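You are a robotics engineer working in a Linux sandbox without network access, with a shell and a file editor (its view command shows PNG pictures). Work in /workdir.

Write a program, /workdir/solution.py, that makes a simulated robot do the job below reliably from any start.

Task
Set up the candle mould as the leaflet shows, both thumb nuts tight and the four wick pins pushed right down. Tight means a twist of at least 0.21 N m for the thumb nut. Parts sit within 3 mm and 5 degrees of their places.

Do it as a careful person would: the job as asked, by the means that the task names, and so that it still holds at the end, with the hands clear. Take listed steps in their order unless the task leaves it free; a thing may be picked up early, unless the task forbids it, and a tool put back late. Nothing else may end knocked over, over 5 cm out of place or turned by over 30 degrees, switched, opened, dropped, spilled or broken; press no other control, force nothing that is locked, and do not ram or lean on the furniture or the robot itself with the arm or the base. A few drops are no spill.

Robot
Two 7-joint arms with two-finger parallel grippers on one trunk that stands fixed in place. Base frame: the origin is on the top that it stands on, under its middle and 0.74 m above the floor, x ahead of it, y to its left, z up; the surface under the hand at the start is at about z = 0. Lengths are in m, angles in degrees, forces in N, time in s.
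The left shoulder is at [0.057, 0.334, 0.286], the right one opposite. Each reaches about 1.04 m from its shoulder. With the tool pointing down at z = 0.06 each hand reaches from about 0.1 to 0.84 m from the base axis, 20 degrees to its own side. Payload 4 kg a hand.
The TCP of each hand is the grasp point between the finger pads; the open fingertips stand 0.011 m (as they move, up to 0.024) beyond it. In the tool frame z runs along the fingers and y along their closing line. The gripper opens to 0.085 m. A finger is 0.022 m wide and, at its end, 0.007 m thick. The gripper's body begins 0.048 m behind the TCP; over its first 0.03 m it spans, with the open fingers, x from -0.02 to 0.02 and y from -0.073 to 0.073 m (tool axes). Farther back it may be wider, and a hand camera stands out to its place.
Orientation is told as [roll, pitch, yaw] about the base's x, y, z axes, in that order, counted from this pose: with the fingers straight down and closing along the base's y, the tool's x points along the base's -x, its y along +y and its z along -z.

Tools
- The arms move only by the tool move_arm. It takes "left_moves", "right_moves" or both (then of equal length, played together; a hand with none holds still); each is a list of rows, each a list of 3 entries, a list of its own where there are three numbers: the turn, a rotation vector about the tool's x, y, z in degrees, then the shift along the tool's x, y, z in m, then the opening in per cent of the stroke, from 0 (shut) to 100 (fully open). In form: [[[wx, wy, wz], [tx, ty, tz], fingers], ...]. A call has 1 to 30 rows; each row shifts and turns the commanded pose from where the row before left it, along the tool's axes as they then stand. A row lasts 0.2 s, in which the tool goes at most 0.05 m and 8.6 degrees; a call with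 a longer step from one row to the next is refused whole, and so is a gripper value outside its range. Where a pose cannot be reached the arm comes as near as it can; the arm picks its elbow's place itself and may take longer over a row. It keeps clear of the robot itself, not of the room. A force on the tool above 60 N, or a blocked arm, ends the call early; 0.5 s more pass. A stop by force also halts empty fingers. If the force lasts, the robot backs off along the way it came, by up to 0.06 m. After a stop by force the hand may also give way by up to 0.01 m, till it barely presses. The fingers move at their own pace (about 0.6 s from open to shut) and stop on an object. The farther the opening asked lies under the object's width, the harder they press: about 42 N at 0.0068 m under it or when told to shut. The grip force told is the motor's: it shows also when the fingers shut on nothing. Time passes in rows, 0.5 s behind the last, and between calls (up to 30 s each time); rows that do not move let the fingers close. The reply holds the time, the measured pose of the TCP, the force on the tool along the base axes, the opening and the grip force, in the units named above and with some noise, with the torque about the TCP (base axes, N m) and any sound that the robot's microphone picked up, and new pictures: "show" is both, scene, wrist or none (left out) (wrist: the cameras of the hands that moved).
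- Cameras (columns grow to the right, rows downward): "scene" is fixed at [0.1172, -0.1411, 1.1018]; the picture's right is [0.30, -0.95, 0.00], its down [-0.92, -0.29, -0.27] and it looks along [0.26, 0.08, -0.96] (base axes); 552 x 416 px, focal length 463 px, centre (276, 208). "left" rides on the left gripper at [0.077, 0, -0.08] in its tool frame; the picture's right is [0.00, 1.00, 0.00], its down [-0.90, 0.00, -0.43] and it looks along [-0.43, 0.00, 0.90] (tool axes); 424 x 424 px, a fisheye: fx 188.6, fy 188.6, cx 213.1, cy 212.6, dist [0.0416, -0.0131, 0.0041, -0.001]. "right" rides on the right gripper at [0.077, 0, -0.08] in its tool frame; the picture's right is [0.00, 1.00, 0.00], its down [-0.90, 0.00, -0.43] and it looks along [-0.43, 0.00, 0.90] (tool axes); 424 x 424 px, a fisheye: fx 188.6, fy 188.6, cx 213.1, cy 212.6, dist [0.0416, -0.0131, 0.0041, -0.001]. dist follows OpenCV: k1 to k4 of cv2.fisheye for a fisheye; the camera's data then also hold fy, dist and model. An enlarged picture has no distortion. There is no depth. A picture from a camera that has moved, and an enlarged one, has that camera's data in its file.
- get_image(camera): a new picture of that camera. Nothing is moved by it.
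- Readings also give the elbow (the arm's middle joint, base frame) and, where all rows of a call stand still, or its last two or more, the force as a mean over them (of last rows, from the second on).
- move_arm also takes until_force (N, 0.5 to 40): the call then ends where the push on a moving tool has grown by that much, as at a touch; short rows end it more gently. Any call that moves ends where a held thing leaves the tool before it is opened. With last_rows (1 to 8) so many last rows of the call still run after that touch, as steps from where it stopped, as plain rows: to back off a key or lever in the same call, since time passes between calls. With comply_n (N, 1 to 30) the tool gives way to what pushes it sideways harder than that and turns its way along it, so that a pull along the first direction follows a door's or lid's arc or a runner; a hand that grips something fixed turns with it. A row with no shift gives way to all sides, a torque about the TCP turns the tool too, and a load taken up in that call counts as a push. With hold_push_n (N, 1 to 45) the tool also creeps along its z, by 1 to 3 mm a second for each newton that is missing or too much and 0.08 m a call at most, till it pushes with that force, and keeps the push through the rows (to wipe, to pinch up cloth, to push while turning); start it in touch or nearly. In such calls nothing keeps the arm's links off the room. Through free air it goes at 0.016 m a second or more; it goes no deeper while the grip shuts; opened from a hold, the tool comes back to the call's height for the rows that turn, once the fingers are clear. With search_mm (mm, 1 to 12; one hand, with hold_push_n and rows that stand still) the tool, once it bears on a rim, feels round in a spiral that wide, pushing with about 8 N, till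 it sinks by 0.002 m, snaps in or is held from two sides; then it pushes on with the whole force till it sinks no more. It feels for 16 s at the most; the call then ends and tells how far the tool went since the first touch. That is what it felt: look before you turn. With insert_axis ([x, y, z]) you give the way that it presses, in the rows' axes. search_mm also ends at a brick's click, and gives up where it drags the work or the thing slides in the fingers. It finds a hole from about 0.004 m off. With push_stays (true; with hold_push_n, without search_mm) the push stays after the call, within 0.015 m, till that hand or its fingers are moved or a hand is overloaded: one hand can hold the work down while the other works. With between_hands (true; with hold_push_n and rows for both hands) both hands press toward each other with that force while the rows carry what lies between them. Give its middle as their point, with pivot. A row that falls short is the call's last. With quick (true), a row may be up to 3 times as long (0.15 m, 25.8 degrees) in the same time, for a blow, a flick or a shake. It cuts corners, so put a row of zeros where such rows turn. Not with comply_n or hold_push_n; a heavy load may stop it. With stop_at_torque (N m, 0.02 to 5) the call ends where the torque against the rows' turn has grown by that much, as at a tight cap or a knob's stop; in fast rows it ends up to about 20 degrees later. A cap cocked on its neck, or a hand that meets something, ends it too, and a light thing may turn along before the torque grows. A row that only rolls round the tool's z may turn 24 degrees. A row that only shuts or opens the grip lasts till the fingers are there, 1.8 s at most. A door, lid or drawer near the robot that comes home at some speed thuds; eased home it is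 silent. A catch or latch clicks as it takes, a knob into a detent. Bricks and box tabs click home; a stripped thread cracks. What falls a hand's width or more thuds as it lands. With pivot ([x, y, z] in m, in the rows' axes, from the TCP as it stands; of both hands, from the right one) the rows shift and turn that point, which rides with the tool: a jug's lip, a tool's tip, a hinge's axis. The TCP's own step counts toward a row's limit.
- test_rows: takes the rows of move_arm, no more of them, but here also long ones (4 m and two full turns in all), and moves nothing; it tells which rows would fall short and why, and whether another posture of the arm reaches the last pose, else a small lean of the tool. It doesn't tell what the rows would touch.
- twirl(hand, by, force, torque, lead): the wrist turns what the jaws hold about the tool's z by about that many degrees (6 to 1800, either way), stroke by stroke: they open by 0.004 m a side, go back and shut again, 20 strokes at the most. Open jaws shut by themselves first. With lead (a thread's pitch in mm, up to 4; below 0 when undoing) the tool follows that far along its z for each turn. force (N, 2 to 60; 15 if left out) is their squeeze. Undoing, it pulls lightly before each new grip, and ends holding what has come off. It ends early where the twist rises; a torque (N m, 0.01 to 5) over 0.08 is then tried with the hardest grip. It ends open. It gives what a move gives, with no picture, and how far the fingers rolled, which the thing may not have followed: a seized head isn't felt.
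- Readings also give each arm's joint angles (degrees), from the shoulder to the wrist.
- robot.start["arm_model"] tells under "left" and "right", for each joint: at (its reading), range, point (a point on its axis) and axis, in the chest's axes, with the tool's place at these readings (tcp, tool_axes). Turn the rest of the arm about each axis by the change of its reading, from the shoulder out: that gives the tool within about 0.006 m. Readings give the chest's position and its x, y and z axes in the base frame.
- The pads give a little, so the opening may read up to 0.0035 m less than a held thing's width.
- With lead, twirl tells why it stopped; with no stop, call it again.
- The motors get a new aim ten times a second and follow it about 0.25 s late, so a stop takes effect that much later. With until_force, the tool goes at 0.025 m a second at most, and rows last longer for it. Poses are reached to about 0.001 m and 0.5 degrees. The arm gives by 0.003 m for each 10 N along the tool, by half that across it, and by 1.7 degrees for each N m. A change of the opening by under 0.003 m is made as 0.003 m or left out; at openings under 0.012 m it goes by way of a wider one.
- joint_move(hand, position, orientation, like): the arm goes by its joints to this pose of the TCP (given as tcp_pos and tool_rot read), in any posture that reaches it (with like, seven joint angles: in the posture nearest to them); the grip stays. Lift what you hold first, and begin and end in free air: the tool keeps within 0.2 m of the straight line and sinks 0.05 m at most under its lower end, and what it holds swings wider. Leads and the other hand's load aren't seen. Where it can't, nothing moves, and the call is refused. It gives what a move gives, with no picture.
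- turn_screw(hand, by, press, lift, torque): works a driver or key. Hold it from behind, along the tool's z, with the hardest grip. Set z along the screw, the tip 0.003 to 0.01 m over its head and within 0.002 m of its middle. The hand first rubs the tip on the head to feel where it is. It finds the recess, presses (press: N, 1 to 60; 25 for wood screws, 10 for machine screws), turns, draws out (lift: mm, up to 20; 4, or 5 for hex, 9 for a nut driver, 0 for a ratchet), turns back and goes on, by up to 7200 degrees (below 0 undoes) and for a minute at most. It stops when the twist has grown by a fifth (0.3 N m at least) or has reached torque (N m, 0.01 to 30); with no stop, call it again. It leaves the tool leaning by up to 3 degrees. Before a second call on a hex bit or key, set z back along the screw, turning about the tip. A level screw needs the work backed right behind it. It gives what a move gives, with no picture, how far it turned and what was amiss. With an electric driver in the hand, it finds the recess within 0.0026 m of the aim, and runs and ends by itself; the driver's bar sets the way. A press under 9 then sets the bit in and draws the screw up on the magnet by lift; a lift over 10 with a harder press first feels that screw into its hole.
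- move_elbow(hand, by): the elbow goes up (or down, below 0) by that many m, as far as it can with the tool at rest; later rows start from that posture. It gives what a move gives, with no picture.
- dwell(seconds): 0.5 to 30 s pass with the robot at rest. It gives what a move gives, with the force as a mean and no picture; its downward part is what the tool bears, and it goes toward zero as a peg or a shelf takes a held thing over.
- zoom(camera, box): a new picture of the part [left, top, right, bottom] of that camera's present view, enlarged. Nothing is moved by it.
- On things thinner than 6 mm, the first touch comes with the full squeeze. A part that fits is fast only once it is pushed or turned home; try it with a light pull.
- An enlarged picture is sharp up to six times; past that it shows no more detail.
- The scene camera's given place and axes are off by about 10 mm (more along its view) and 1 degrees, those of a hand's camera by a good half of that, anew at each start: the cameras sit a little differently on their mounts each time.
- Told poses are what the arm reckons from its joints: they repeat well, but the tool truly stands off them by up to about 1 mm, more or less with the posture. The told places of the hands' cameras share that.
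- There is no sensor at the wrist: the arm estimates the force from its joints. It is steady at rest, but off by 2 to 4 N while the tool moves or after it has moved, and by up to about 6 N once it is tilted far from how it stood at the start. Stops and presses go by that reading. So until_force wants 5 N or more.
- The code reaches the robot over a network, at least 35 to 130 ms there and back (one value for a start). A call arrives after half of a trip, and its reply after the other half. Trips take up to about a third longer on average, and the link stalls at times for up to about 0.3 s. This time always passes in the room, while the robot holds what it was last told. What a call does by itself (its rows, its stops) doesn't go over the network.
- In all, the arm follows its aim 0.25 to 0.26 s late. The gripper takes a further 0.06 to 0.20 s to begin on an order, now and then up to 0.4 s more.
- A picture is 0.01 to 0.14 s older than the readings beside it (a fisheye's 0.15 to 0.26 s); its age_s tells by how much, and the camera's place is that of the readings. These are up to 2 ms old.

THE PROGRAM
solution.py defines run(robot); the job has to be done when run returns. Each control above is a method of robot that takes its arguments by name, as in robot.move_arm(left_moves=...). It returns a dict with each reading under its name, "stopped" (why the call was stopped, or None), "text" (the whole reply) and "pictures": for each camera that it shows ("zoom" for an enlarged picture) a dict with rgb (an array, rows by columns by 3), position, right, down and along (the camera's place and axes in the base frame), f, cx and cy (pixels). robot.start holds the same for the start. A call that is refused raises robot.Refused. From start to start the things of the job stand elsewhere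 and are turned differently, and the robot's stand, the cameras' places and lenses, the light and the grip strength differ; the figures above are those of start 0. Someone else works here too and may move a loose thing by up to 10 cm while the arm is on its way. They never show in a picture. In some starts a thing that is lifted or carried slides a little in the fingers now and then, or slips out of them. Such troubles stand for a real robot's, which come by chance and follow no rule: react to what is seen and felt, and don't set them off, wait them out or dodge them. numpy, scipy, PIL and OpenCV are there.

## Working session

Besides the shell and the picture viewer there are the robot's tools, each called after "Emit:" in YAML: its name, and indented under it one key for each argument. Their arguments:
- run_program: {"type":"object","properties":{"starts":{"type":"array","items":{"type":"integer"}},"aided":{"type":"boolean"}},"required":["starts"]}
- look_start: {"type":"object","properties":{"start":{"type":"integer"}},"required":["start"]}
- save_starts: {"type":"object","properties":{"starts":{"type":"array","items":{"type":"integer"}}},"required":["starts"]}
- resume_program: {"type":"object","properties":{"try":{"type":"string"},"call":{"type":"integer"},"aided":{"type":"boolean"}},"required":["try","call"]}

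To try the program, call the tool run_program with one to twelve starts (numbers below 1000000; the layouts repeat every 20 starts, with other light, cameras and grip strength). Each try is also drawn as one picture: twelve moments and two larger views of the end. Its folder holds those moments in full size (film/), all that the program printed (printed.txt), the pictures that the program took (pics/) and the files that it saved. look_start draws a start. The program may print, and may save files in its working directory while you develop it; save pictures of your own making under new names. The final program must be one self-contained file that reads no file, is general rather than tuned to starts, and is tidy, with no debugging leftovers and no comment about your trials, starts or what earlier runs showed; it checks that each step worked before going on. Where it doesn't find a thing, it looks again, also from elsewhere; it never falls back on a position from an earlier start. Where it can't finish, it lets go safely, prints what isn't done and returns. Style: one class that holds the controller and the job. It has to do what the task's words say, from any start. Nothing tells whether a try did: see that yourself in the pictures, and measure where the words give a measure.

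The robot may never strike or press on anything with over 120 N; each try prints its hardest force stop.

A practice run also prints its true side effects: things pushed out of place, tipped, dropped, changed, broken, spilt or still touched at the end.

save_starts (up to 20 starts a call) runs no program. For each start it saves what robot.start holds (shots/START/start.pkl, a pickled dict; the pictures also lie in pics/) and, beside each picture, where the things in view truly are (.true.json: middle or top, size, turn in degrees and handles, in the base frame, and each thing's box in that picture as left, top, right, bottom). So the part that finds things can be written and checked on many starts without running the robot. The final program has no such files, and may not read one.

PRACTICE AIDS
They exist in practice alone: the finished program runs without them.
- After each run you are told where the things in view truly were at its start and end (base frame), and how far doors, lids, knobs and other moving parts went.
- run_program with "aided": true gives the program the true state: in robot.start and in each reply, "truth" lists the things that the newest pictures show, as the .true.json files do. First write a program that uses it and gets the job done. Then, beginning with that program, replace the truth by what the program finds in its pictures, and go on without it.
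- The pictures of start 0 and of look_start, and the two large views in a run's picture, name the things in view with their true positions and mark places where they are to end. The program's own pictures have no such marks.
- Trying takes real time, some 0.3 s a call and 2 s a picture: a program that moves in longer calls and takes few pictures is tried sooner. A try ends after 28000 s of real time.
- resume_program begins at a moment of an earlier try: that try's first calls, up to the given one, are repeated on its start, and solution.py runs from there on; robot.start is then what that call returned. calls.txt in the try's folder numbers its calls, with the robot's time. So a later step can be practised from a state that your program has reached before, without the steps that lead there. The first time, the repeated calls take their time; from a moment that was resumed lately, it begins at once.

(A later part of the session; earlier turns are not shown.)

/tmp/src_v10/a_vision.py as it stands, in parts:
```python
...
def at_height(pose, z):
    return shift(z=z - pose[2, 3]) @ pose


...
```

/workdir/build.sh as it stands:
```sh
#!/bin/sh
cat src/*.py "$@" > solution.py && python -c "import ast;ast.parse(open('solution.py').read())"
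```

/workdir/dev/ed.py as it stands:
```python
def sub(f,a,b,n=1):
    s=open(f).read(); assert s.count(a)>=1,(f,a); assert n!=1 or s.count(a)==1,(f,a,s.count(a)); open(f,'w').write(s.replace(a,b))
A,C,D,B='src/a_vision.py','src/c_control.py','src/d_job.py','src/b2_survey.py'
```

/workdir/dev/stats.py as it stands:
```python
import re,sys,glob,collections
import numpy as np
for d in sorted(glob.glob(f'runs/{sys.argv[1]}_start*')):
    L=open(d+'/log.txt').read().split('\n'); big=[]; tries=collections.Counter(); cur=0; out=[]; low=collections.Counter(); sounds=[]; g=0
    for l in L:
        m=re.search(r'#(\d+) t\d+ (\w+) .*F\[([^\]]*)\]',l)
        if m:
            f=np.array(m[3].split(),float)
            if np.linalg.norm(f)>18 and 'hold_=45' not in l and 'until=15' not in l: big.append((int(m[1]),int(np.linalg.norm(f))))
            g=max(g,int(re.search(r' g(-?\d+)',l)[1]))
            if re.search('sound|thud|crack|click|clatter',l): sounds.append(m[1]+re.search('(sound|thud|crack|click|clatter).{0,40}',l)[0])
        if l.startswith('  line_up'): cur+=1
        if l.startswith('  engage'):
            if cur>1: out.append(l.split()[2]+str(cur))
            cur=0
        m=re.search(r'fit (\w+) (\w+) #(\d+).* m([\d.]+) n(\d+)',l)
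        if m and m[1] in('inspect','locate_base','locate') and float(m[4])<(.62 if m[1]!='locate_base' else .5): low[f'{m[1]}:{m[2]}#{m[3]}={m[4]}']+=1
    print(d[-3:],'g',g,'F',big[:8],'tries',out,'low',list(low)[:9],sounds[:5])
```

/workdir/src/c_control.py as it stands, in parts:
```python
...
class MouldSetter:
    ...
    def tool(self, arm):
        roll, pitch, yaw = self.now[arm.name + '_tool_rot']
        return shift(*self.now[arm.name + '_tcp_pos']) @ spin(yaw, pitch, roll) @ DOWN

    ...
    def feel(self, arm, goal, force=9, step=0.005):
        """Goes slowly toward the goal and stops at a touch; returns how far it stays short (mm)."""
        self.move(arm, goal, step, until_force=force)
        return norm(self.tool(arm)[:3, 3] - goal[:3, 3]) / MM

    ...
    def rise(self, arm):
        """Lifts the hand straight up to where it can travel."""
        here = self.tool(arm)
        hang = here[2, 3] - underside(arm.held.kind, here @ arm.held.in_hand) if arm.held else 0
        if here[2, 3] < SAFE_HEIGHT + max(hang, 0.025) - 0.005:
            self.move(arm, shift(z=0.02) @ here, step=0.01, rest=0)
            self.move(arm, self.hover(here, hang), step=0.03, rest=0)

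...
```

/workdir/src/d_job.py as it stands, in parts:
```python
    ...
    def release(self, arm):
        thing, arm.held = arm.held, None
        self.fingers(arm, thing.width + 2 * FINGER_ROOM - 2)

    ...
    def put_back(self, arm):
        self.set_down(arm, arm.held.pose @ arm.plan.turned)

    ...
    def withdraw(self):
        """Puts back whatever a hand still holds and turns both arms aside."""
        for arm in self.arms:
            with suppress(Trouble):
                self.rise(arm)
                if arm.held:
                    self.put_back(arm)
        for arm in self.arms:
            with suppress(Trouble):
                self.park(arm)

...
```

```bash
cd /workdir; python - <<'E'
exec(open('dev/ed.py').read())
sub(D,'''        """Puts back whatever a hand still holds and turns both arms aside."""
        for arm in self.arms:
            with suppress(Trouble):
                self.rise(arm)
                if arm.held:
                    self.put_back(arm)
''','''        """Puts back whatever a hand still holds, or else lowers it till it rests, and turns both arms aside."""
        for arm in self.arms:
            with suppress(Trouble):
                self.rise(arm)
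                if arm.held:
                    self.put_back(arm)
            with suppress(Trouble):
                if arm.held:
                    self.feel(arm, at_height(self.tool(arm), 0), step=0.01)
                    self.release(arm)
                    self.rise(arm)
''')
E
sh build.sh dev/tail.py; cat dev/mock.py | head -70; (time timeout 550 python dev/mock.py 024_start203 3 0.2 2>&1 | tail -15)
```

```text
# kinematic mock: exercises the job's code paths (no vision). python dev/mock.py run seed p_fail
exec(open('/workdir/dev/t20.py').read().split("if __name__")[0])
import copy,collections
run,seed,PF=sys.argv[1],int(sys.argv[2]),float(sys.argv[3]); rng=np.random.default_rng(seed)
s=cached(run); world=copy.deepcopy(s.loose); cnt=collections.Counter()
class Robot:
    class Refused(Exception): pass
    def set(r,a,pose,joints=None):
        r.pose[a.name]=pose; j=joints if joints is not None else s.posture(a,pose)
        out={a.name+'_tcp_pos':pose[:3,3].tolist(),a.name+'_tool_rot':Rotation.from_matrix((pose@DOWN)[:3,:3]).as_euler('xyz',degrees=True).tolist(),'stopped':None,'text':''}
        if j is not None: out[a.name+'_joint angles']=np.degrees(j).tolist()
        return out
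    def slip(r,a,out):
        if a.held and rng.random()<PF/3:
            t=a.held; out['stopped']='the held thing left the tool'; out[a.name+'_width']=0.
            rests=lying_poses(t.kind,37)[:6]+[np.eye(4)]*3+[upside_down(t.kind)]*3*(t.kind in('plug','nut')) if t.kind not in LONG else [spin(80)]
            if t.kind=='pin': rests=rests[:6]
            spots=s.open_spots(t.kind,[rests[rng.integers(len(rests))]],(s.tool(a),),()); p=spots[rng.integers(4)]
            print('SLIP',t.kind,p[:2,3]*1000,lean(p)); fallen.append(Bag(kind=t.kind,pose=p,askew=False))
        return out
    def move_arm(r,**k):
        a=s.arms['right_moves' in k]; pose=s.tool(a); rows=k[a.name+'_moves']; assert 0<len(rows)<=30
        for w,t,f in rows:
            assert norm(w)<8.6 and norm(t)<=.05 and 0<=f<=100,(w,t,f); pose=pose@frame(turn(np.radians(w)),t)
        if s.placed and a.held and 'until_force' in k and rng.random()<PF*2: pose=shift(z=.008)@pose
        if 'hold_push_n' in k: pose=at_height(pose,.197)
        out=r.set(a,pose); w=f*.85
        if f==0: w=a.held.width if a.held else sys._getframe(4).f_locals['hold'].width if sys._getframe(4).f_code.co_name=='close_in' else 0
        out[a.name+'_width']=w*MM; return out
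    def joint_move(r,hand,position,orientation,like):
        if rng.random()<PF/3: raise r.Refused('x')
        a=s.arms[hand=='right']; ro,p,y=orientation
        return r.slip(a,r.set(a,shift(*position)@spin(y,p,ro)@DOWN,np.radians(like)))
    def dwell(r,seconds): return dict(stopped=None)
    def twirl(r,hand,by,**k):
        r.n=getattr(r,'n',0)+1
        return {'stopped':None,'text':'rose to the torque asked for'*(r.n%4!=1),'fingers rolled':3 if r.n%4==0 else 300,hand+'_width':.044}
fallen=[]; R=Robot(); R.pose={}; s.robot=R
for a in s.arms: s.now.update(R.set(a,s.home(a)))
def measure(views,parts,pivot,sigmas,spans=None,screens=()):
    who=sys._getframe(1).f_code.co_name; cnt[who]+=1; assert len(sigmas)==6
    if who=='inspect' and parts[0][0] is SHAPES['nut']: pivot=shift(z=-.006)@pivot
    return Bag(pose=pivot,match=.1 if rng.random()<PF/3 else .9,count=200)
def view(a,box=None):
    assert box is None or (min(box)>=0 and max(box)<=424),box
    return Bag(pose=s.tool(a)@a.mount,tool=s.tool(a))
def pin_swing(view,head): return rng.normal()*1.0
s.view=view
s.chart=lambda a: Bag(whole=Bag(tool=s.tool(a)),seen=True); past_outlines=lambda c,o: True
def identify(view,kind,place,floor,screens):
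    cnt['identify']+=1
    for t in list(fallen):
        if t.kind==kind and norm(hub(t)[:2,3]-place[:2])<.03: fallen.remove(t); t.askew=rng.random()<.3; return t
_tr=triangulate
def has_colour(v,t): return True
def triangulate(views,thing,screens):
    _tr(views,thing,screens); [fallen.remove(t) for t in list(fallen) if t.kind==thing.kind]; return True
def find_things(charts,kind,count,known=()):
    out=[t for t in fallen if t.kind==kind]; [fallen.remove(t) for t in out]; return out
def suspects(charts,kind,anywhere):
    if not [t for t in fallen if t.kind==kind]:
        print('  re-add',kind); fallen.append(copy.deepcopy(next(t for t in world if t.kind==kind and all(apart(t.pose,u.pose)>.01 for u in s.loose))))
    return [t.pose@shift(z=PIN_HEAD) if kind=='pin' and lean(t.pose)>5 else hub(t) for t in fallen if t.kind==kind]
fm=s.find_missing
def find_missing(charts,kind): suspects(charts,kind,0); fm(charts,kind)
s.suspects=suspects; s.find_missing=find_missing; s.find_base=lambda c:True; s.survey=lambda:None
import traceback
ch=s.choose
def choose(*a):
    t=time.process_time(); p=ch(*a); print(tag(p),f'lean {lean(p.thing.pose):.0f}'*(lean(p.thing.pose)>5),f'[{time.process_time()-t:.0f}s]'*(time.process_time()-t>10),end='',flush=True); return p
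Traceback (most recent call last):
  File "/workdir/dev/mock.py", line 5, in <module>
    s=cached(run); world=copy.deepcopy(s.loose); cnt=collections.Counter()
  File "<string>", line 26, in cached
  File "<string>", line 19, in survey
KeyError: 'truth'
real	0m1.788s
user	0m2.129s
sys	0m0.181s
```

```bash
cd /workdir; cat dev/t20.py; tail -20 dev/mock.py; ls /tmp/*.pkl 2>/dev/null | head; ls runs/025_start161 | head -20; ls runs/024_start203 | head
```

```text
# offline survey + plan on recorded charts: python dev/t20.py run...
exec(open('/workdir/dev/live.py').read())
def survey(run):
    d0=f'/workdir/runs/{run}/'; st=pickle.load(open(d0+'start.pkl','rb'))
    class R: start=st
    s=MouldSetter(R); first=int(sorted(glob.glob(d0+'state*'))[0][-8:-4])
    fs=[f for f in sorted(glob.glob(d0+'chart*')) if int(f[-8:-4])<=first]
    C=[load_chart(f) for f in fs[:2]]
    for kind, behind in (('bar', 0.0), ('base', 0.1)):
        t=find_things(C, kind, 1)
        if t: thing=t[0]; s.bench = shift(*thing.pose[:2, 3]) @ spin(heading(thing.pose) % 180 - 90) @ shift(behind); s.wall = s.bench @ shift(x=0.17); break
    ok=False
    for f in fs[2:]:
        C.append(load_chart(f))
        if len(C)>=4 and (s.base is not None or s.find_base(C)):
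            s.take_stock(C); miss=[k for k in SEATS if s.missing(k)]
            if not miss: ok=True; break
            if len(C)>4: print('  missing',miss,[(k,[np.rint(p[:2,3]*1000).astype(int).tolist() for p in s.suspects(C,k,True)[:5]]) for k in miss if k not in LONG])
    T=[Bag(kind=NAMES[t['name']],pose=shift(*t['centre'])) for t in st['truth'] if t['name'] in NAMES]
    err=' '.join(f"{t.kind[:3]}{min([apart(t.pose,u.pose) for u in T if u.kind==t.kind]+[.999])*1000:.0f}" for t in s.loose)
    print(run,len(C),len(fs),ok,'wall',round(heading(s.wall),1),'leaflet',s.leaflet is not None and (round(heading(s.leaflet),1),s.leaflet[:2,3]*1000),err,flush=True)
    return s
def cached(run):
    f=f'/tmp/sv_{run}.pkl'
    if not os.path.exists(f):
        s=survey(run); pickle.dump({k:v for k,v in s.__dict__.items() if k not in('robot',)},open(f,'wb'))
    s=MouldSetter.__new__(MouldSetter); s.__dict__.update(pickle.load(open(f,'rb'))); return s
def tag(p): return f" {'T'*(p.spot is not None)}{p.arm.name[0]}{p.cost:.0f}"+(f"/{p.tilt}" if p.tilt else '')+(f"{p.thing.kind}{hub(p.thing)[:2,3]*1000}" if p.cost>14 or p.spot is not None else '')
def simulate(s,first=0):
    J={a.name:s.posture(a,s.home(a)) for a in s.arms}; s.joints=lambda a:J[a.name]; out=['']
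    s.width=lambda a:a.opening
    def go(a,pose):
        o=s.arms[a is s.arms[0]]
        if not o.parked:
            aside = frame(s.bench[:3, :3]) @ shift(y=0.26 * o.side) @ spin(180); g=at_height(shift(*o.points[1]) @ aside @ DOWN, 0.42)
            go1(o,g); o.parked=True
        go1(a,pose); a.parked=False
    def go1(a,pose):
        s.tool=lambda a:s.forward(a,J[a.name])[0]
        try: r=s.route(a,pose,False); out[0]+='+'*(len(r)-1)
        except Trouble as e: out[0]+=f' NOWAY({a.name} {s.tool(a)[:3,3]*1000}->{pose[:3,3]*1000})'
        j=s.posture(a,pose)
        if j is not None: J[a.name]=j
    def fetch(p):
        out[0]+=tag(p); a=p.arm; a.opening=p.hold.width+12; go(a,s.hover(p.pick.tool)); J[a.name]=p.pick.joints
        t=p.thing; t.in_hand=inv(p.grasp); a.held=t; a.plan=p; a.opening=p.hold.width; s.loose=[x for x in s.loose if x is not t]
    def set_down(a,spot,bare=False):
        t=a.held; tool=s.holding(a,spot); go(a,s.hover(tool,tool[2,3]-underside(t.kind,spot))); t.pose=spot; a.held=None; s.loose.append(t)
    s.fetch=fetch; s.set_down=set_down; last=None
    for kind,x in STEPS[first:]:
        if kind!=last: out[0]+=' | '+kind[:3]; last=kind
        if (kind,x)==('tube',CELLS[0]): out[0]+='('; s.look_ahead(); out[0]+=')'
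        try:
            a=s.take(kind,s.base@seat_pose(kind,x)); go(a,a.plan.put.above); a.held=None
        except Trouble as e:
            out[0]+=f' NONE({e})'
            for t in [t for t in s.loose if t.kind==kind][:1]: out[0]+=f'{t.pose[:2,3]*1000}'; s.loose=[u for u in s.loose if u is not t]
        s.built.append((kind,x))
    return out[0]
if __name__=='__main__':
    for run in sys.argv[1:]:
        s=cached(run); t=time.process_time(); print(run[-3:],simulate(s),f'{time.process_time()-t:.0f}s',flush=True)
    out=[t for t in fallen if t.kind==kind]; [fallen.remove(t) for t in out]; return out
def suspects(charts,kind,anywhere):
    if not [t for t in fallen if t.kind==kind]:
        print('  re-add',kind); fallen.append(copy.deepcopy(next(t for t in world if t.kind==kind and all(apart(t.pose,u.pose)>.01 for u in s.loose))))
    return [t.pose@shift(z=PIN_HEAD) if kind=='pin' and lean(t.pose)>5 else hub(t) for t in fallen if t.kind==kind]
fm=s.find_missing
def find_missing(charts,kind): suspects(charts,kind,0); fm(charts,kind)
s.suspects=suspects; s.find_missing=find_missing; s.find_base=lambda c:True; s.survey=lambda:None
import traceback
ch=s.choose
def choose(*a):
    t=time.process_time(); p=ch(*a); print(tag(p),f'lean {lean(p.thing.pose):.0f}'*(lean(p.thing.pose)>5),f'[{time.process_time()-t:.0f}s]'*(time.process_time()-t>10),end='',flush=True); return p
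s.choose=choose
for n in ('install','seek','look_ahead'):
    def g(*a,f=getattr(s,n)):
        try: return f(*a)
        except Trouble as e: print('\n!!',a[:2],e); raise
        except Exception: traceback.print_exc(); raise
    setattr(s,n,g)
s.work(); print('\nbuilt',len(s.built),dict(cnt))
/tmp/found_13.pkl
/tmp/found_20.pkl
/tmp/found_21.pkl
/tmp/found_24.pkl
/tmp/found_29.pkl
/tmp/found_34.pkl
/tmp/found_35.pkl
/tmp/found_36.pkl
/tmp/found_37.pkl
/tmp/found_38.pkl
calls.txt
chart0032.pkl
chart0039.pkl
chart0051.pkl
chart0063.pkl
chart0096.pkl
chart0109.pkl
f0067.jpg
f0072.jpg
f0081.jpg
film
film.png
log.txt
pics
printed.txt
solution.py
start.pkl
state0063.pkl
state0086.pkl
state0109.pkl
calls.txt
f0066.jpg
f0069.jpg
f0076.jpg
f0077.jpg
f0077.pkl
f0080.jpg
f0083.jpg
f0086.jpg
f0088.jpg
```

```bash
cd /workdir; ls /tmp/sv_*; (time timeout 500 python dev/mock.py 019_start132 3 0.25 2>&1 | tail -25) 
```

```text
/tmp/sv_019_start132.pkl
/tmp/sv_019_start139.pkl
 l5   l1   l2   r7   r0   r0   r1   l1   l6/-10   r1   l5/-15   l1  Traceback (most recent call last):
  File "/workdir/dev/mock.py", line 74, in g
    try: return f(*a)
                ~^^^^
  File "<string>", line 2003, in install
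  File "<string>", line 1986, in put_on
  File "<string>", line 1867, in aim
  File "<string>", line 1219, in travel
  File "<string>", line 1203, in swing
  File "<string>", line 1189, in glide
  File "/workdir/dev/mock.py", line 33, in joint_move
    return r.slip(a,r.set(a,shift(*position)@spin(y,p,ro)@DOWN,np.radians(like)))
           ~~~~~~^^^^^^^^^^^^^^^^^^^^^^^^^^^^^^^^^^^^^^^^^^^^^^^^^^^^^^^^^^^^^^^^
  File "/workdir/dev/mock.py", line 18, in slip
    spots=s.open_spots(t.kind,[rests[rng.integers(len(rests))]],(s.tool(a),),()); p=spots[rng.integers(4)]
  File "<string>", line 1617, in open_spots
AttributeError: 'MouldSetter' object has no attribute 'rests'. Did you mean: 'press'?
Stopped: 'MouldSetter' object has no attribute 'rests'. Not done: 1 x bar, 2 x nut, 4 x pin

built 11 {'locate': 25, 'look_in_hand': 48, 'locate_base': 20, 'inspect': 12}
real	0m13.885s
user	0m12.215s
sys	0m1.358s
```

```bash
cd /workdir; sed -i 's/^s=cached(run); world/s=cached(run); s.__dict__.setdefault("rests",[]); world/' dev/mock.py; (timeout 280 python dev/mock.py 019_start132 3 0.25 2>&1 | tail -12 | cut -c1-200) & (timeout 280 python dev/mock.py 019_start139 5 0.2 2>&1 | tail -12 | cut -c1-200 > /tmp/m2.txt); wait; cat /tmp/m2.txt
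```

```text
 l5   l1   l2   r7   r0   r0   r1   l1   l6/-10   r1   l5/-15   l1  SLIP bar [487.3 290. ] 0.0002902365806772751

!! ('bar', 0) the bar has slipped out
 l2   l2   Tl9/15nut[ 297.9 -328.5]   l0   r1   r1  SLIP pin [ 344.7 -466.1] 87.79980048966746

!! ('pin', -30) the pin has slipped out

!! ('pin', -30) the pin is not on its seat
 r0   r1   Tr40/-90pin[ 199.5 -474.4] lean 88 [12s] l14/-60pin[ 232.7 -197.3] lean 88 [10s]
built 18 {'locate': 45, 'look_in_hand': 81, 'locate_base': 32, 'inspect': 31, 'identify': 1, 'triangulate': 8}
 r2   r0   l2  
!! ('spacer', 137.5) the mould is not where it was
 l0   r1  
!! ('nut', -137.5) the nut is not where it was
  re-add nut
 r1  
!! ('nut', 137.5) no nut is to be seen
 r0   r2   l19/-60pin[ 576. -246.]  [22s] r1  
!! ('pin', 90) no pin is to be seen
  re-add pin
 r0  
built 18 {'locate': 44, 'look_in_hand': 83, 'locate_base': 27, 'inspect': 26, 'identify': 4, 'triangulate': 7}
```

```bash
cd /workdir; sh build.sh dev/tail.py; tail -3 solution.py; cp -r src dev/src_run026; df -h /workdir | tail -1
```

```text
    except BaseException: log(traceback.format_exc()); print(traceback.format_exc()[-400:])
    import resource
    print('built',len(s.built),'MB',resource.getrusage(resource.RUSAGE_SELF).ru_maxrss//1024); _state(s)
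/dev/vda        252G   11G   71G  14% /
```

Emit:
run_program:
  starts: [220,226,228,229,232,233,236,238,239]

```text
start 220: the program ran to its end; ended at 1475 s after 793 calls; force stops 0; side effects: none; picture: runs/026_start220/film.png
truly, at the start (base frame, m): mould base middle [0.385, -0.04, 0.083], turned -89.0 degrees; silicone plug middle [0.203, 0.024, 0.013], turned 124.0 degrees; mould tube middle [0.264, 0.1, 0.045], turned 3.0 degrees; wick pin middle [0.441, -0.292, 0.084], turned -90.0 degrees; silicone plug middle [0.2, 0.194, 0.013], turned 34.0 degrees; mould tube middle [0.398, 0.214, 0.045], turned 1.0 degrees; wick pin middle [0.441, -0.331, 0.084], turned -90.0 degrees; silicone plug middle [0.232, 0.36, 0.013], turned 62.0 degrees; mould tube middle [0.573, 0.207, 0.045], turned 45.0 degrees; wick pin middle [0.442, -0.37, 0.084], turned -90.0 degrees; silicone plug middle [0.385, 0.374, 0.013], turned -57.0 degrees; mould tube middle [0.302, 0.265, 0.045], turned -175.0 degrees; wick pin middle [0.442, -0.409, 0.084], turned -90.0 degrees; pouring plate middle [0.19, -0.206, 0.007], turned -89.0 degrees; pin guide bar middle [0.475, -0.05, 0.017], turned -90.0 degrees; spacer middle [0.338, -0.231, 0.01], turned 49.0 degrees
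truly, at the end (base frame, m): mould base middle [0.385, -0.04, 0.083], turned -89.0 degrees; silicone plug middle [0.387, -0.13, 0.025], turned 176.0 degrees; mould tube middle [0.384, -0.01, 0.071], turned 24.0 degrees; wick pin middle [0.385, -0.01, 0.096], turned -92.0 degrees; silicone plug middle [0.385, -0.07, 0.025], turned -33.0 degrees; mould tube middle [0.387, -0.131, 0.071], turned 2.0 degrees; wick pin middle [0.383, 0.051, 0.096], turned -40.0 degrees; silicone plug middle [0.383, 0.05, 0.025], turned 25.0 degrees; mould tube middle [0.385, -0.071, 0.071], turned 36.0 degrees; wick pin middle [0.387, -0.13, 0.096], turned -89.0 degrees; silicone plug middle [0.384, -0.01, 0.025], turned -80.0 degrees; mould tube middle [0.383, 0.05, 0.071], turned 168.0 degrees; wick pin middle [0.386, -0.07, 0.096], turned -89.0 degrees; pouring plate middle [0.385, -0.04, 0.117], turned -89.0 degrees; pin guide bar middle [0.385, -0.04, 0.149], turned -89.0 degrees; spacer middle [0.382, 0.098, 0.134], turned 129.0 degrees
built 18 MB 431

start 226: the program ran to its end; ended at 1725 s after 889 calls; force stops 0; side effects: none; picture: runs/026_start226/film.png
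truly, at the start (base frame, m): mould base middle [0.354, 0.138, 0.083], turned -93.0 degrees; silicone plug middle [0.144, 0.387, 0.013], turned -135.0 degrees; mould tube middle [0.225, 0.407, 0.045], turned 127.0 degrees; wick pin middle [0.441, -0.142, 0.084], turned -90.0 degrees; silicone plug middle [0.274, 0.34, 0.013], turned -93.0 degrees; mould tube middle [0.385, 0.364, 0.045], turned -97.0 degrees; wick pin middle [0.441, -0.181, 0.084], turned -90.0 degrees; silicone plug middle [0.114, 0.229, 0.013], turned -152.0 degrees; mould tube middle [0.373, 0.467, 0.045], turned -70.0 degrees; wick pin middle [0.441, -0.22, 0.084], turned -90.0 degrees; silicone plug middle [0.561, 0.426, 0.013], turned 127.0 degrees; mould tube middle [0.483, 0.336, 0.045], turned 95.0 degrees; wick pin middle [0.441, -0.259, 0.084], turned -90.0 degrees; pouring plate middle [0.255, 0.1, 0.019], turned -90.0 degrees; pin guide bar middle [0.462, 0.104, 0.017], turned -93.0 degrees; spacer middle [0.209, -0.336, 0.01], turned -97.0 degrees
truly, at the end (base frame, m): mould base middle [0.355, 0.138, 0.083], turned -93.0 degrees; silicone plug middle [0.359, 0.228, 0.025], turned -89.0 degrees; mould tube middle [0.359, 0.228, 0.071], turned 104.0 degrees; wick pin middle [0.351, 0.048, 0.096], turned -71.0 degrees; silicone plug middle [0.353, 0.108, 0.025], turned -175.0 degrees; mould tube middle [0.353, 0.108, 0.071], turned -99.0 degrees; wick pin middle [0.354, 0.108, 0.096], turned -83.0 degrees; silicone plug middle [0.356, 0.169, 0.025], turned -104.0 degrees; mould tube middle [0.356, 0.168, 0.071], turned -73.0 degrees; wick pin middle [0.357, 0.168, 0.096], turned -52.0 degrees; silicone plug middle [0.35, 0.049, 0.025], turned 114.0 degrees; mould tube middle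 [0.35, 0.048, 0.071], turned 22.0 degrees; wick pin middle [0.359, 0.229, 0.096], turned -94.0 degrees; pouring plate middle [0.355, 0.138, 0.117], turned -93.0 degrees; pin guide bar middle [0.355, 0.138, 0.149], turned -93.0 degrees; spacer middle [0.361, 0.276, 0.134], turned -30.0 degrees
built 18 MB 409

start 228: the program ran to its end; ended at 1608 s after 871 calls; force stops 0; side effects: none; picture: runs/026_start228/film.png
truly, at the start (base frame, m): mould base middle [0.374, 0.082, 0.083], turned -86.0 degrees; silicone plug middle [0.399, 0.471, 0.013], turned 32.0 degrees; mould tube middle [0.598, 0.363, 0.045], turned -117.0 degrees; wick pin middle [0.441, -0.192, 0.084], turned -90.0 degrees; silicone plug middle [0.183, 0.28, 0.013], turned -15.0 degrees; mould tube middle [0.235, 0.405, 0.045], turned -142.0 degrees; wick pin middle [0.441, -0.231, 0.084], turned -90.0 degrees; silicone plug middle [0.38, 0.304, 0.013], turned -88.0 degrees; mould tube middle [0.464, 0.32, 0.045], turned 12.0 degrees; wick pin middle [0.441, -0.27, 0.084], turned -90.0 degrees; silicone plug middle [0.481, 0.451, 0.013], turned -153.0 degrees; mould tube middle [0.316, 0.399, 0.045], turned 147.0 degrees; wick pin middle [0.441, -0.309, 0.084], turned -90.0 degrees; pouring plate middle [0.22, 0.084, 0.013], turned 78.0 degrees; pin guide bar middle [0.466, 0.052, 0.017], turned -86.0 degrees; spacer middle [0.176, -0.303, 0.01], turned 24.0 degrees
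truly, at the end (base frame, m): mould base middle [0.374, 0.082, 0.083], turned -86.0 degrees; silicone plug middle [0.367, 0.172, 0.025], turned -14.0 degrees; mould tube middle [0.371, 0.111, 0.071], turned -113.0 degrees; wick pin middle [0.377, 0.052, 0.096], turned -77.0 degrees; silicone plug middle [0.38, -0.008, 0.025], turned -91.0 degrees; mould tube middle [0.367, 0.172, 0.071], turned -171.0 degrees; wick pin middle [0.381, -0.008, 0.096], turned -80.0 degrees; silicone plug middle [0.376, 0.052, 0.025], turned -148.0 degrees; mould tube middle [0.381, -0.009, 0.071], turned 6.0 degrees; wick pin middle [0.372, 0.112, 0.096], turned -78.0 degrees; silicone plug middle [0.371, 0.111, 0.025], turned -158.0 degrees; mould tube middle [0.376, 0.052, 0.071], turned 141.0 degrees; wick pin middle [0.367, 0.173, 0.096], turned -5.0 degrees; pouring plate middle [0.374, 0.082, 0.117], turned 94.0 degrees; pin guide bar middle [0.374, 0.082, 0.149], turned -86.0 degrees; spacer middle [0.363, 0.22, 0.134], turned 25.0 degrees
built 18 MB 413

start 229: the program ran to its end; ended at 1584 s after 766 calls; force stops 0; side effects: none; picture: runs/026_start229/film.png
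truly, at the start (base frame, m): mould base middle [0.365, 0.34, 0.083], turned -89.0 degrees; silicone plug middle [0.17, 0.42, 0.013], turned 154.0 degrees; mould tube middle [0.22, 0.501, 0.045], turned -88.0 degrees; wick pin middle [0.441, 0.108, 0.084], turned -90.0 degrees; silicone plug middle [0.329, 0.578, 0.013], turned -82.0 degrees; mould tube middle [0.385, 0.706, 0.045], turned -80.0 degrees; wick pin middle [0.441, 0.069, 0.084], turned -90.0 degrees; silicone plug middle [0.44, 0.631, 0.013], turned 6.0 degrees; mould tube middle [0.209, 0.64, 0.045], turned -42.0 degrees; wick pin middle [0.441, 0.03, 0.084], turned -90.0 degrees; silicone plug middle [0.413, 0.544, 0.013], turned -74.0 degrees; mould tube middle [0.566, 0.649, 0.045], turned -166.0 degrees; wick pin middle [0.441, -0.009, 0.084], turned -90.0 degrees; pouring plate middle [0.076, 0.569, 0.007], turned 84.0 degrees; pin guide bar middle [0.474, 0.349, 0.017], turned -89.0 degrees; spacer middle [0.292, 0.016, 0.01], turned -124.0 degrees
truly, at the end (base frame, m): mould base middle [0.365, 0.34, 0.083], turned -89.0 degrees; silicone plug middle [0.364, 0.429, 0.025], turned 115.0 degrees; mould tube middle [0.367, 0.25, 0.071], turned -136.0 degrees; wick pin middle [0.367, 0.25, 0.096], turned -68.0 degrees; silicone plug middle [0.365, 0.37, 0.025], turned -111.0 degrees; mould tube middle [0.366, 0.309, 0.071], turned -89.0 degrees; wick pin middle [0.366, 0.31, 0.096], turned -39.0 degrees; silicone plug middle [0.367, 0.25, 0.025], turned -23.0 degrees; mould tube middle [0.365, 0.369, 0.071], turned -151.0 degrees; wick pin middle [0.365, 0.369, 0.096], turned -69.0 degrees; silicone plug middle [0.366, 0.31, 0.025], turned -112.0 degrees; mould tube middle [0.364, 0.429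, 0.071], turned -145.0 degrees; wick pin middle [0.364, 0.429, 0.096], turned 18.0 degrees; pouring plate middle [0.366, 0.34, 0.117], turned 91.0 degrees; pin guide bar middle [0.366, 0.34, 0.149], turned -89.0 degrees; spacer middle [0.368, 0.202, 0.133], turned -117.0 degrees
built 18 MB 415

start 232: the program ran to its end; ended at 2844 s after 2138 calls; force stops 0; side effects: none; picture: runs/026_start232/film.png
truly, at the start (base frame, m): mould base middle [0.365, -0.069, 0.083], turned -85.0 degrees; silicone plug middle [0.381, 0.256, 0.013], turned -53.0 degrees; mould tube middle [0.411, 0.343, 0.045], turned -66.0 degrees; wick pin middle [0.441, -0.292, 0.084], turned -90.0 degrees; silicone plug middle [0.203, 0.211, 0.013], turned -87.0 degrees; mould tube middle [0.235, 0.147, 0.045], turned 128.0 degrees; wick pin middle [0.441, -0.331, 0.084], turned -90.0 degrees; silicone plug middle [0.562, 0.124, 0.013], turned -64.0 degrees; mould tube middle [0.311, 0.166, 0.045], turned -175.0 degrees; wick pin middle [0.441, -0.37, 0.084], turned -90.0 degrees; silicone plug middle [0.543, 0.277, 0.013], turned 134.0 degrees; mould tube middle [0.057, 0.187, 0.045], turned 106.0 degrees; wick pin middle [0.441, -0.409, 0.084], turned -90.0 degrees; pouring plate middle [0.144, -0.042, 0.007], turned 92.0 degrees; pin guide bar middle [0.475, -0.05, 0.017], turned -90.0 degrees; spacer middle [0.315, -0.381, 0.01], turned 32.0 degrees
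truly, at the end (base frame, m): mould base middle [0.365, -0.069, 0.083], turned -85.0 degrees; silicone plug middle [0.367, -0.099, 0.025], turned -87.0 degrees; mould tube middle [0.356, 0.021, 0.071], turned -71.0 degrees; wick pin middle [0.441, -0.292, 0.084], turned -90.0 degrees; silicone plug middle [0.357, 0.02, 0.025], turned -122.0 degrees; mould tube middle [0.373, -0.158, 0.071], turned 123.0 degrees; wick pin middle [0.441, -0.331, 0.084], turned -90.0 degrees; silicone plug middle [0.373, -0.158, 0.025], turned -70.0 degrees; mould tube middle [0.367, -0.099, 0.071], turned -169.0 degrees; wick pin middle [0.441, -0.37, 0.084], turned -90.0 degrees; silicone plug middle [0.362, -0.039, 0.025], turned 129.0 degrees; mould tube middle [0.361, -0.039, 0.071], turned 20.0 degrees; wick pin middle [0.441, -0.409, 0.084], turned -90.0 degrees; pouring plate middle [0.365, -0.069, 0.118], turned 95.0 degrees; pin guide bar middle [0.475, -0.05, 0.017], turned -90.0 degrees; spacer middle [0.315, -0.381, 0.01], turned 32.0 degrees
Stopped: the mould is not where it was. Not done: 1 x plate, 2 x spacer, 1 x bar, 2 x nut, 4 x pin
built 8 MB 717

start 233: the program ran to its end; ended at 1429 s after 757 calls; force stops 0; side effects: none; picture: runs/026_start233/film.png
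truly, at the start (base frame, m): mould base middle [0.392, 0.076, 0.083], turned -92.0 degrees; silicone plug middle [0.17, 0.105, 0.013], turned 102.0 degrees; mould tube middle [0.378, 0.389, 0.045], turned 7.0 degrees; wick pin middle [0.441, -0.192, 0.084], turned -90.0 degrees; silicone plug middle [0.182, 0.35, 0.013], turned -161.0 degrees; mould tube middle [0.532, 0.417, 0.045], turned 14.0 degrees; wick pin middle [0.441, -0.231, 0.084], turned -90.0 degrees; silicone plug middle [0.305, 0.463, 0.013], turned 166.0 degrees; mould tube middle [0.268, 0.334, 0.045], turned 105.0 degrees; wick pin middle [0.441, -0.27, 0.084], turned -90.0 degrees; silicone plug middle [0.345, 0.316, 0.013], turned -99.0 degrees; mould tube middle [0.45, 0.455, 0.045], turned 122.0 degrees; wick pin middle [0.441, -0.309, 0.084], turned -90.0 degrees; pouring plate middle [0.255, 0.05, 0.019], turned -90.0 degrees; pin guide bar middle [0.469, 0.053, 0.017], turned -91.0 degrees; spacer middle [0.342, -0.336, 0.01], turned -42.0 degrees
truly, at the end (base frame, m): mould base middle [0.392, 0.076, 0.083], turned -92.0 degrees; silicone plug middle [0.391, 0.045, 0.025], turned 148.0 degrees; mould tube middle [0.39, 0.046, 0.071], turned -5.0 degrees; wick pin middle [0.391, 0.045, 0.096], turned -50.0 degrees; silicone plug middle [0.395, 0.166, 0.025], turned 137.0 degrees; mould tube middle [0.389, -0.014, 0.071], turned -57.0 degrees; wick pin middle [0.393, 0.105, 0.096], turned -81.0 degrees; silicone plug middle [0.393, 0.105, 0.025], turned 144.0 degrees; mould tube middle [0.395, 0.166, 0.071], turned 63.0 degrees; wick pin middle [0.395, 0.165, 0.097], turned -44.0 degrees; silicone plug middle [0.389, -0.014, 0.025], turned -91.0 degrees; mould tube middle [0.393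, 0.106, 0.071], turned 109.0 degrees; wick pin middle [0.389, -0.014, 0.096], turned -82.0 degrees; pouring plate middle [0.392, 0.076, 0.118], turned -92.0 degrees; pin guide bar middle [0.392, 0.075, 0.149], turned -92.0 degrees; spacer middle [0.396, 0.213, 0.134], turned -45.0 degrees
built 18 MB 413

start 236: the program ran to its end; ended at 1705 s after 876 calls; force stops 0; side effects: none; picture: runs/026_start236/film.png
truly, at the start (base frame, m): mould base middle [0.349, 0.069, 0.083], turned -87.0 degrees; silicone plug middle [0.271, 0.364, 0.013], turned 123.0 degrees; mould tube middle [0.368, 0.311, 0.045], turned -41.0 degrees; wick pin middle [0.441, -0.192, 0.084], turned -90.0 degrees; silicone plug middle [0.634, 0.285, 0.013], turned -22.0 degrees; mould tube middle [0.068, 0.222, 0.045], turned 117.0 degrees; wick pin middle [0.441, -0.231, 0.084], turned -90.0 degrees; silicone plug middle [0.163, 0.035, 0.013], turned -146.0 degrees; mould tube middle [0.231, 0.271, 0.045], turned 102.0 degrees; wick pin middle [0.441, -0.27, 0.084], turned -90.0 degrees; silicone plug middle [0.177, 0.193, 0.013], turned -39.0 degrees; mould tube middle [0.492, 0.293, 0.045], turned 177.0 degrees; wick pin middle [0.441, -0.309, 0.084], turned -90.0 degrees; pouring plate middle [0.255, 0.05, 0.019], turned -90.0 degrees; pin guide bar middle [0.464, 0.054, 0.017], turned -85.0 degrees; spacer middle [0.431, -0.424, 0.01], turned -117.0 degrees
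truly, at the end (base frame, m): mould base middle [0.349, 0.069, 0.083], turned -87.0 degrees; silicone plug middle [0.346, 0.159, 0.025], turned 27.0 degrees; mould tube middle [0.351, 0.04, 0.071], turned -68.0 degrees; wick pin middle [0.351, 0.04, 0.096], turned -89.0 degrees; silicone plug middle [0.348, 0.099, 0.025], turned -48.0 degrees; mould tube middle [0.345, 0.159, 0.071], turned 73.0 degrees; wick pin middle [0.354, -0.02, 0.096], turned -85.0 degrees; silicone plug middle [0.354, -0.02, 0.025], turned -102.0 degrees; mould tube middle [0.354, -0.02, 0.071], turned 25.0 degrees; wick pin middle [0.349, 0.1, 0.096], turned -97.0 degrees; silicone plug middle [0.351, 0.04, 0.025], turned -98.0 degrees; mould tube middle [0.348, 0.1, 0.071], turned 161.0 degrees; wick pin middle [0.346, 0.16, 0.096], turned -19.0 degrees; pouring plate middle [0.35, 0.07, 0.117], turned -87.0 degrees; pin guide bar middle [0.35, 0.069, 0.149], turned -87.0 degrees; spacer middle [0.356, -0.068, 0.133], turned -85.0 degrees
built 18 MB 531

start 238: the program ran to its end; ended at 1657 s after 847 calls; force stops 0; side effects: none; picture: runs/026_start238/film.png
truly, at the start (base frame, m): mould base middle [0.354, 0.057, 0.083], turned -89.0 degrees; silicone plug middle [0.151, 0.284, 0.013], turned -141.0 degrees; mould tube middle [0.161, 0.411, 0.045], turned 85.0 degrees; wick pin middle [0.441, -0.142, 0.084], turned -90.0 degrees; silicone plug middle [0.341, 0.388, 0.013], turned -58.0 degrees; mould tube middle [0.466, 0.347, 0.045], turned -169.0 degrees; wick pin middle [0.441, -0.181, 0.084], turned -90.0 degrees; silicone plug middle [0.157, 0.008, 0.013], turned 78.0 degrees; mould tube middle [0.414, 0.431, 0.045], turned 74.0 degrees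; wick pin middle [0.441, -0.22, 0.084], turned -90.0 degrees; silicone plug middle [0.533, 0.364, 0.013], turned -125.0 degrees; mould tube middle [0.255, 0.338, 0.045], turned -156.0 degrees; wick pin middle [0.441, -0.259, 0.084], turned -90.0 degrees; pouring plate middle [0.255, 0.1, 0.019], turned -90.0 degrees; pin guide bar middle [0.475, 0.1, 0.017], turned -90.0 degrees; spacer middle [0.538, -0.179, 0.01], turned 147.0 degrees
truly, at the end (base frame, m): mould base middle [0.354, 0.058, 0.083], turned -89.0 degrees; silicone plug middle [0.352, 0.148, 0.025], turned 152.0 degrees; mould tube middle [0.353, 0.087, 0.071], turned 96.0 degrees; wick pin middle [0.357, -0.032, 0.096], turned -63.0 degrees; silicone plug middle [0.355, 0.027, 0.025], turned -70.0 degrees; mould tube middle [0.356, -0.032, 0.071], turned -177.0 degrees; wick pin middle [0.353, 0.088, 0.096], turned -87.0 degrees; silicone plug middle [0.356, -0.033, 0.025], turned 119.0 degrees; mould tube middle [0.354, 0.027, 0.071], turned 68.0 degrees; wick pin middle [0.352, 0.149, 0.096], turned -19.0 degrees; silicone plug middle [0.353, 0.087, 0.025], turned 156.0 degrees; mould tube middle [0.352, 0.148, 0.071], turned -148.0 degrees; wick pin middle [0.355, 0.028, 0.096], turned -86.0 degrees; pouring plate middle [0.354, 0.058, 0.117], turned -89.0 degrees; pin guide bar middle [0.355, 0.058, 0.149], turned -89.0 degrees; spacer middle [0.358, -0.08, 0.133], turned -172.0 degrees
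built 18 MB 430

start 239: the program ran to its end; ended at 1448 s after 756 calls; force stops 0; side effects: none; picture: runs/026_start239/film.png
truly, at the start (base frame, m): mould base middle [0.346, -0.078, 0.083], turned 141.0 degrees; silicone plug middle [0.197, -0.237, 0.013], turned 18.0 degrees; mould tube middle [0.106, -0.01, 0.045], turned 162.0 degrees; wick pin middle [0.589, -0.248, 0.084], turned -45.0 degrees; silicone plug middle [0.342, 0.249, 0.013], turned -27.0 degrees; mould tube middle [0.179, 0.08, 0.045], turned 34.0 degrees; wick pin middle [0.617, -0.276, 0.084], turned -45.0 degrees; silicone plug middle [0.161, -0.069, 0.013], turned 70.0 degrees; mould tube middle [0.21, 0.145, 0.045], turned 139.0 degrees; wick pin middle [0.644, -0.303, 0.084], turned -45.0 degrees; silicone plug middle [0.126, -0.139, 0.013], turned -43.0 degrees; mould tube middle [0.01, 0.101, 0.045], turned 39.0 degrees; wick pin middle [0.672, -0.331, 0.084], turned -45.0 degrees; pouring plate middle [0.3, -0.427, 0.007], turned -62.0 degrees; pin guide bar middle [0.442, -0.053, 0.017], turned -45.0 degrees; spacer middle [0.497, -0.261, 0.01], turned -179.0 degrees
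truly, at the end (base frame, m): mould base middle [0.346, -0.078, 0.083], turned 141.0 degrees; silicone plug middle [0.37, -0.097, 0.025], turned 58.0 degrees; mould tube middle [0.277, -0.02, 0.071], turned 162.0 degrees; wick pin middle [0.415, -0.135, 0.096], turned -14.0 degrees; silicone plug middle [0.277, -0.02, 0.025], turned -136.0 degrees; mould tube middle [0.37, -0.097, 0.071], turned 75.0 degrees; wick pin middle [0.369, -0.096, 0.096], turned -45.0 degrees; silicone plug middle [0.323, -0.058, 0.025], turned 91.0 degrees; mould tube middle [0.416, -0.135, 0.071], turned 149.0 degrees; wick pin middle [0.324, -0.058, 0.096], turned -46.0 degrees; silicone plug middle [0.416, -0.135, 0.025], turned 8.0 degrees; mould tube middle [0.323, -0.058, 0.071], turned -11.0 degrees; wick pin middle [0.277, -0.02, 0.097], turned 46.0 degrees; pouring plate middle [0.346, -0.077, 0.118], turned -39.0 degrees; pin guide bar middle [0.346, -0.077, 0.149], turned -40.0 degrees; spacer middle [0.453, -0.165, 0.134], turned 176.0 degrees
built 18 MB 413
```

```bash
cd /workdir; python dev/stats.py 026 2>&1 | cut -c1-260 | head -60; grep -n "^!!\|SEEK\|=====" runs/026_start232/log.txt | cut -c1-170 | head -70
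```

```text
220 g 29 F [] tries ['nut3'] low [] []
226 g 30 F [(860, 20)] tries ['nut2'] low [] []
228 g 34 F [(851, 20)] tries [] low ['locate:plug#127=0.07', 'locate:plug#128=0.04'] []
229 g 24 F [] tries [] low ['locate_base:base#118=0.40'] []
232 g 22 F [] tries [] low ['locate:plug#110=0.06', 'locate:plug#111=0.04', 'locate_base:base#405=0.17', 'locate_base:base#538=0.29', 'locate_base:base#671=0.29', 'locate_base:base#804=0.21', 'locate_base:base#937=0.25', 'locate_base:base#1070=0.30', 'locate_b
233 g 30 F [(751, 19)] tries [] low [] []
236 g 41 F [] tries [] low ['locate_base:base#444=0.49'] ['268thud']
238 g 28 F [] tries [] low ['locate:plug#177=0.04', 'locate:plug#178=0.08', 'locate:tube#423=0.42'] ['254thud', '340thud']
239 g 37 F [] tries ['nut3'] low [] []
57:  install 2s =========== plug -90 done at call 103, t 116, real 182 cpu 23
66:!! fetch: RuntimeError the plug is not where it was
67:!! take: RuntimeError the plug is not where it was
68:!! install: RuntimeError the plug is not where it was
71:  SEEK plug [380.3 255.4  12.7]
115:  install 2s =========== plug -30 done at call 171, t 204, real 264 cpu 37
147:  install 2s =========== plug 30 done at call 201, t 246, real 304 cpu 39
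184:  install 1s =========== plug 90 done at call 237, t 304, real 359 cpu 40
218:  install 2s =========== tube -90 done at call 268, t 345, real 401 cpu 43
251:  install 2s =========== tube -30 done at call 299, t 385, real 453 cpu 45
286:  install 2s =========== tube 30 done at call 332, t 428, real 502 cpu 47
321:  install 2s =========== tube 90 done at call 366, t 479, real 554 cpu 49
356:!! locate_base: RuntimeError the mould is not where it was
357:!! install: RuntimeError the mould is not where it was
358:  SEEK base [364.3 -69.3  -0.2]
407:!! locate_base: RuntimeError the mould is not where it was
408:!! install: RuntimeError the mould is not where it was
409:  SEEK base [364.3 -69.3  -0.2]
458:!! locate_base: RuntimeError the mould is not where it was
459:!! install: RuntimeError the mould is not where it was
460:  SEEK base [364.3 -69.3  -0.2]
509:!! locate_base: RuntimeError the mould is not where it was
510:!! install: RuntimeError the mould is not where it was
511:  SEEK base [364.3 -69.3  -0.2]
560:!! locate_base: RuntimeError the mould is not where it was
561:!! install: RuntimeError the mould is not where it was
562:  SEEK base [364.3 -69.3  -0.2]
611:!! locate_base: RuntimeError the mould is not where it was
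612:!! install: RuntimeError the mould is not where it was
613:  SEEK base [364.3 -69.3  -0.2]
662:!! locate_base: RuntimeError the mould is not where it was
663:!! install: RuntimeError the mould is not where it was
664:  SEEK base [364.3 -69.3  -0.2]
713:!! locate_base: RuntimeError the mould is not where it was
714:!! install: RuntimeError the mould is not where it was
715:  SEEK base [364.3 -69.3  -0.2]
764:!! locate_base: RuntimeError the mould is not where it was
765:!! install: RuntimeError the mould is not where it was
766:  SEEK base [364.3 -69.3  -0.2]
815:!! locate_base: RuntimeError the mould is not where it was
816:!! install: RuntimeError the mould is not where it was
817:  SEEK base [364.3 -69.3  -0.2]
866:!! locate_base: RuntimeError the mould is not where it was
867:!! install: RuntimeError the mould is not where it was
868:  SEEK base [364.3 -69.3  -0.2]
917:!! locate_base: RuntimeError the mould is not where it was
918:!! install: RuntimeError the mould is not where it was
919:  SEEK base [364.3 -69.3  -0.2]
968:!! locate_base: RuntimeError the mould is not where it was
969:!! install: RuntimeError the mould is not where it was
970:  SEEK base [364.3 -69.3  -0.2]
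1019:!! locate_base: RuntimeError the mould is not where it was
1020:!! install: RuntimeError the mould is not where it was
1021:!! persist: RuntimeError the mould is not where it was
```

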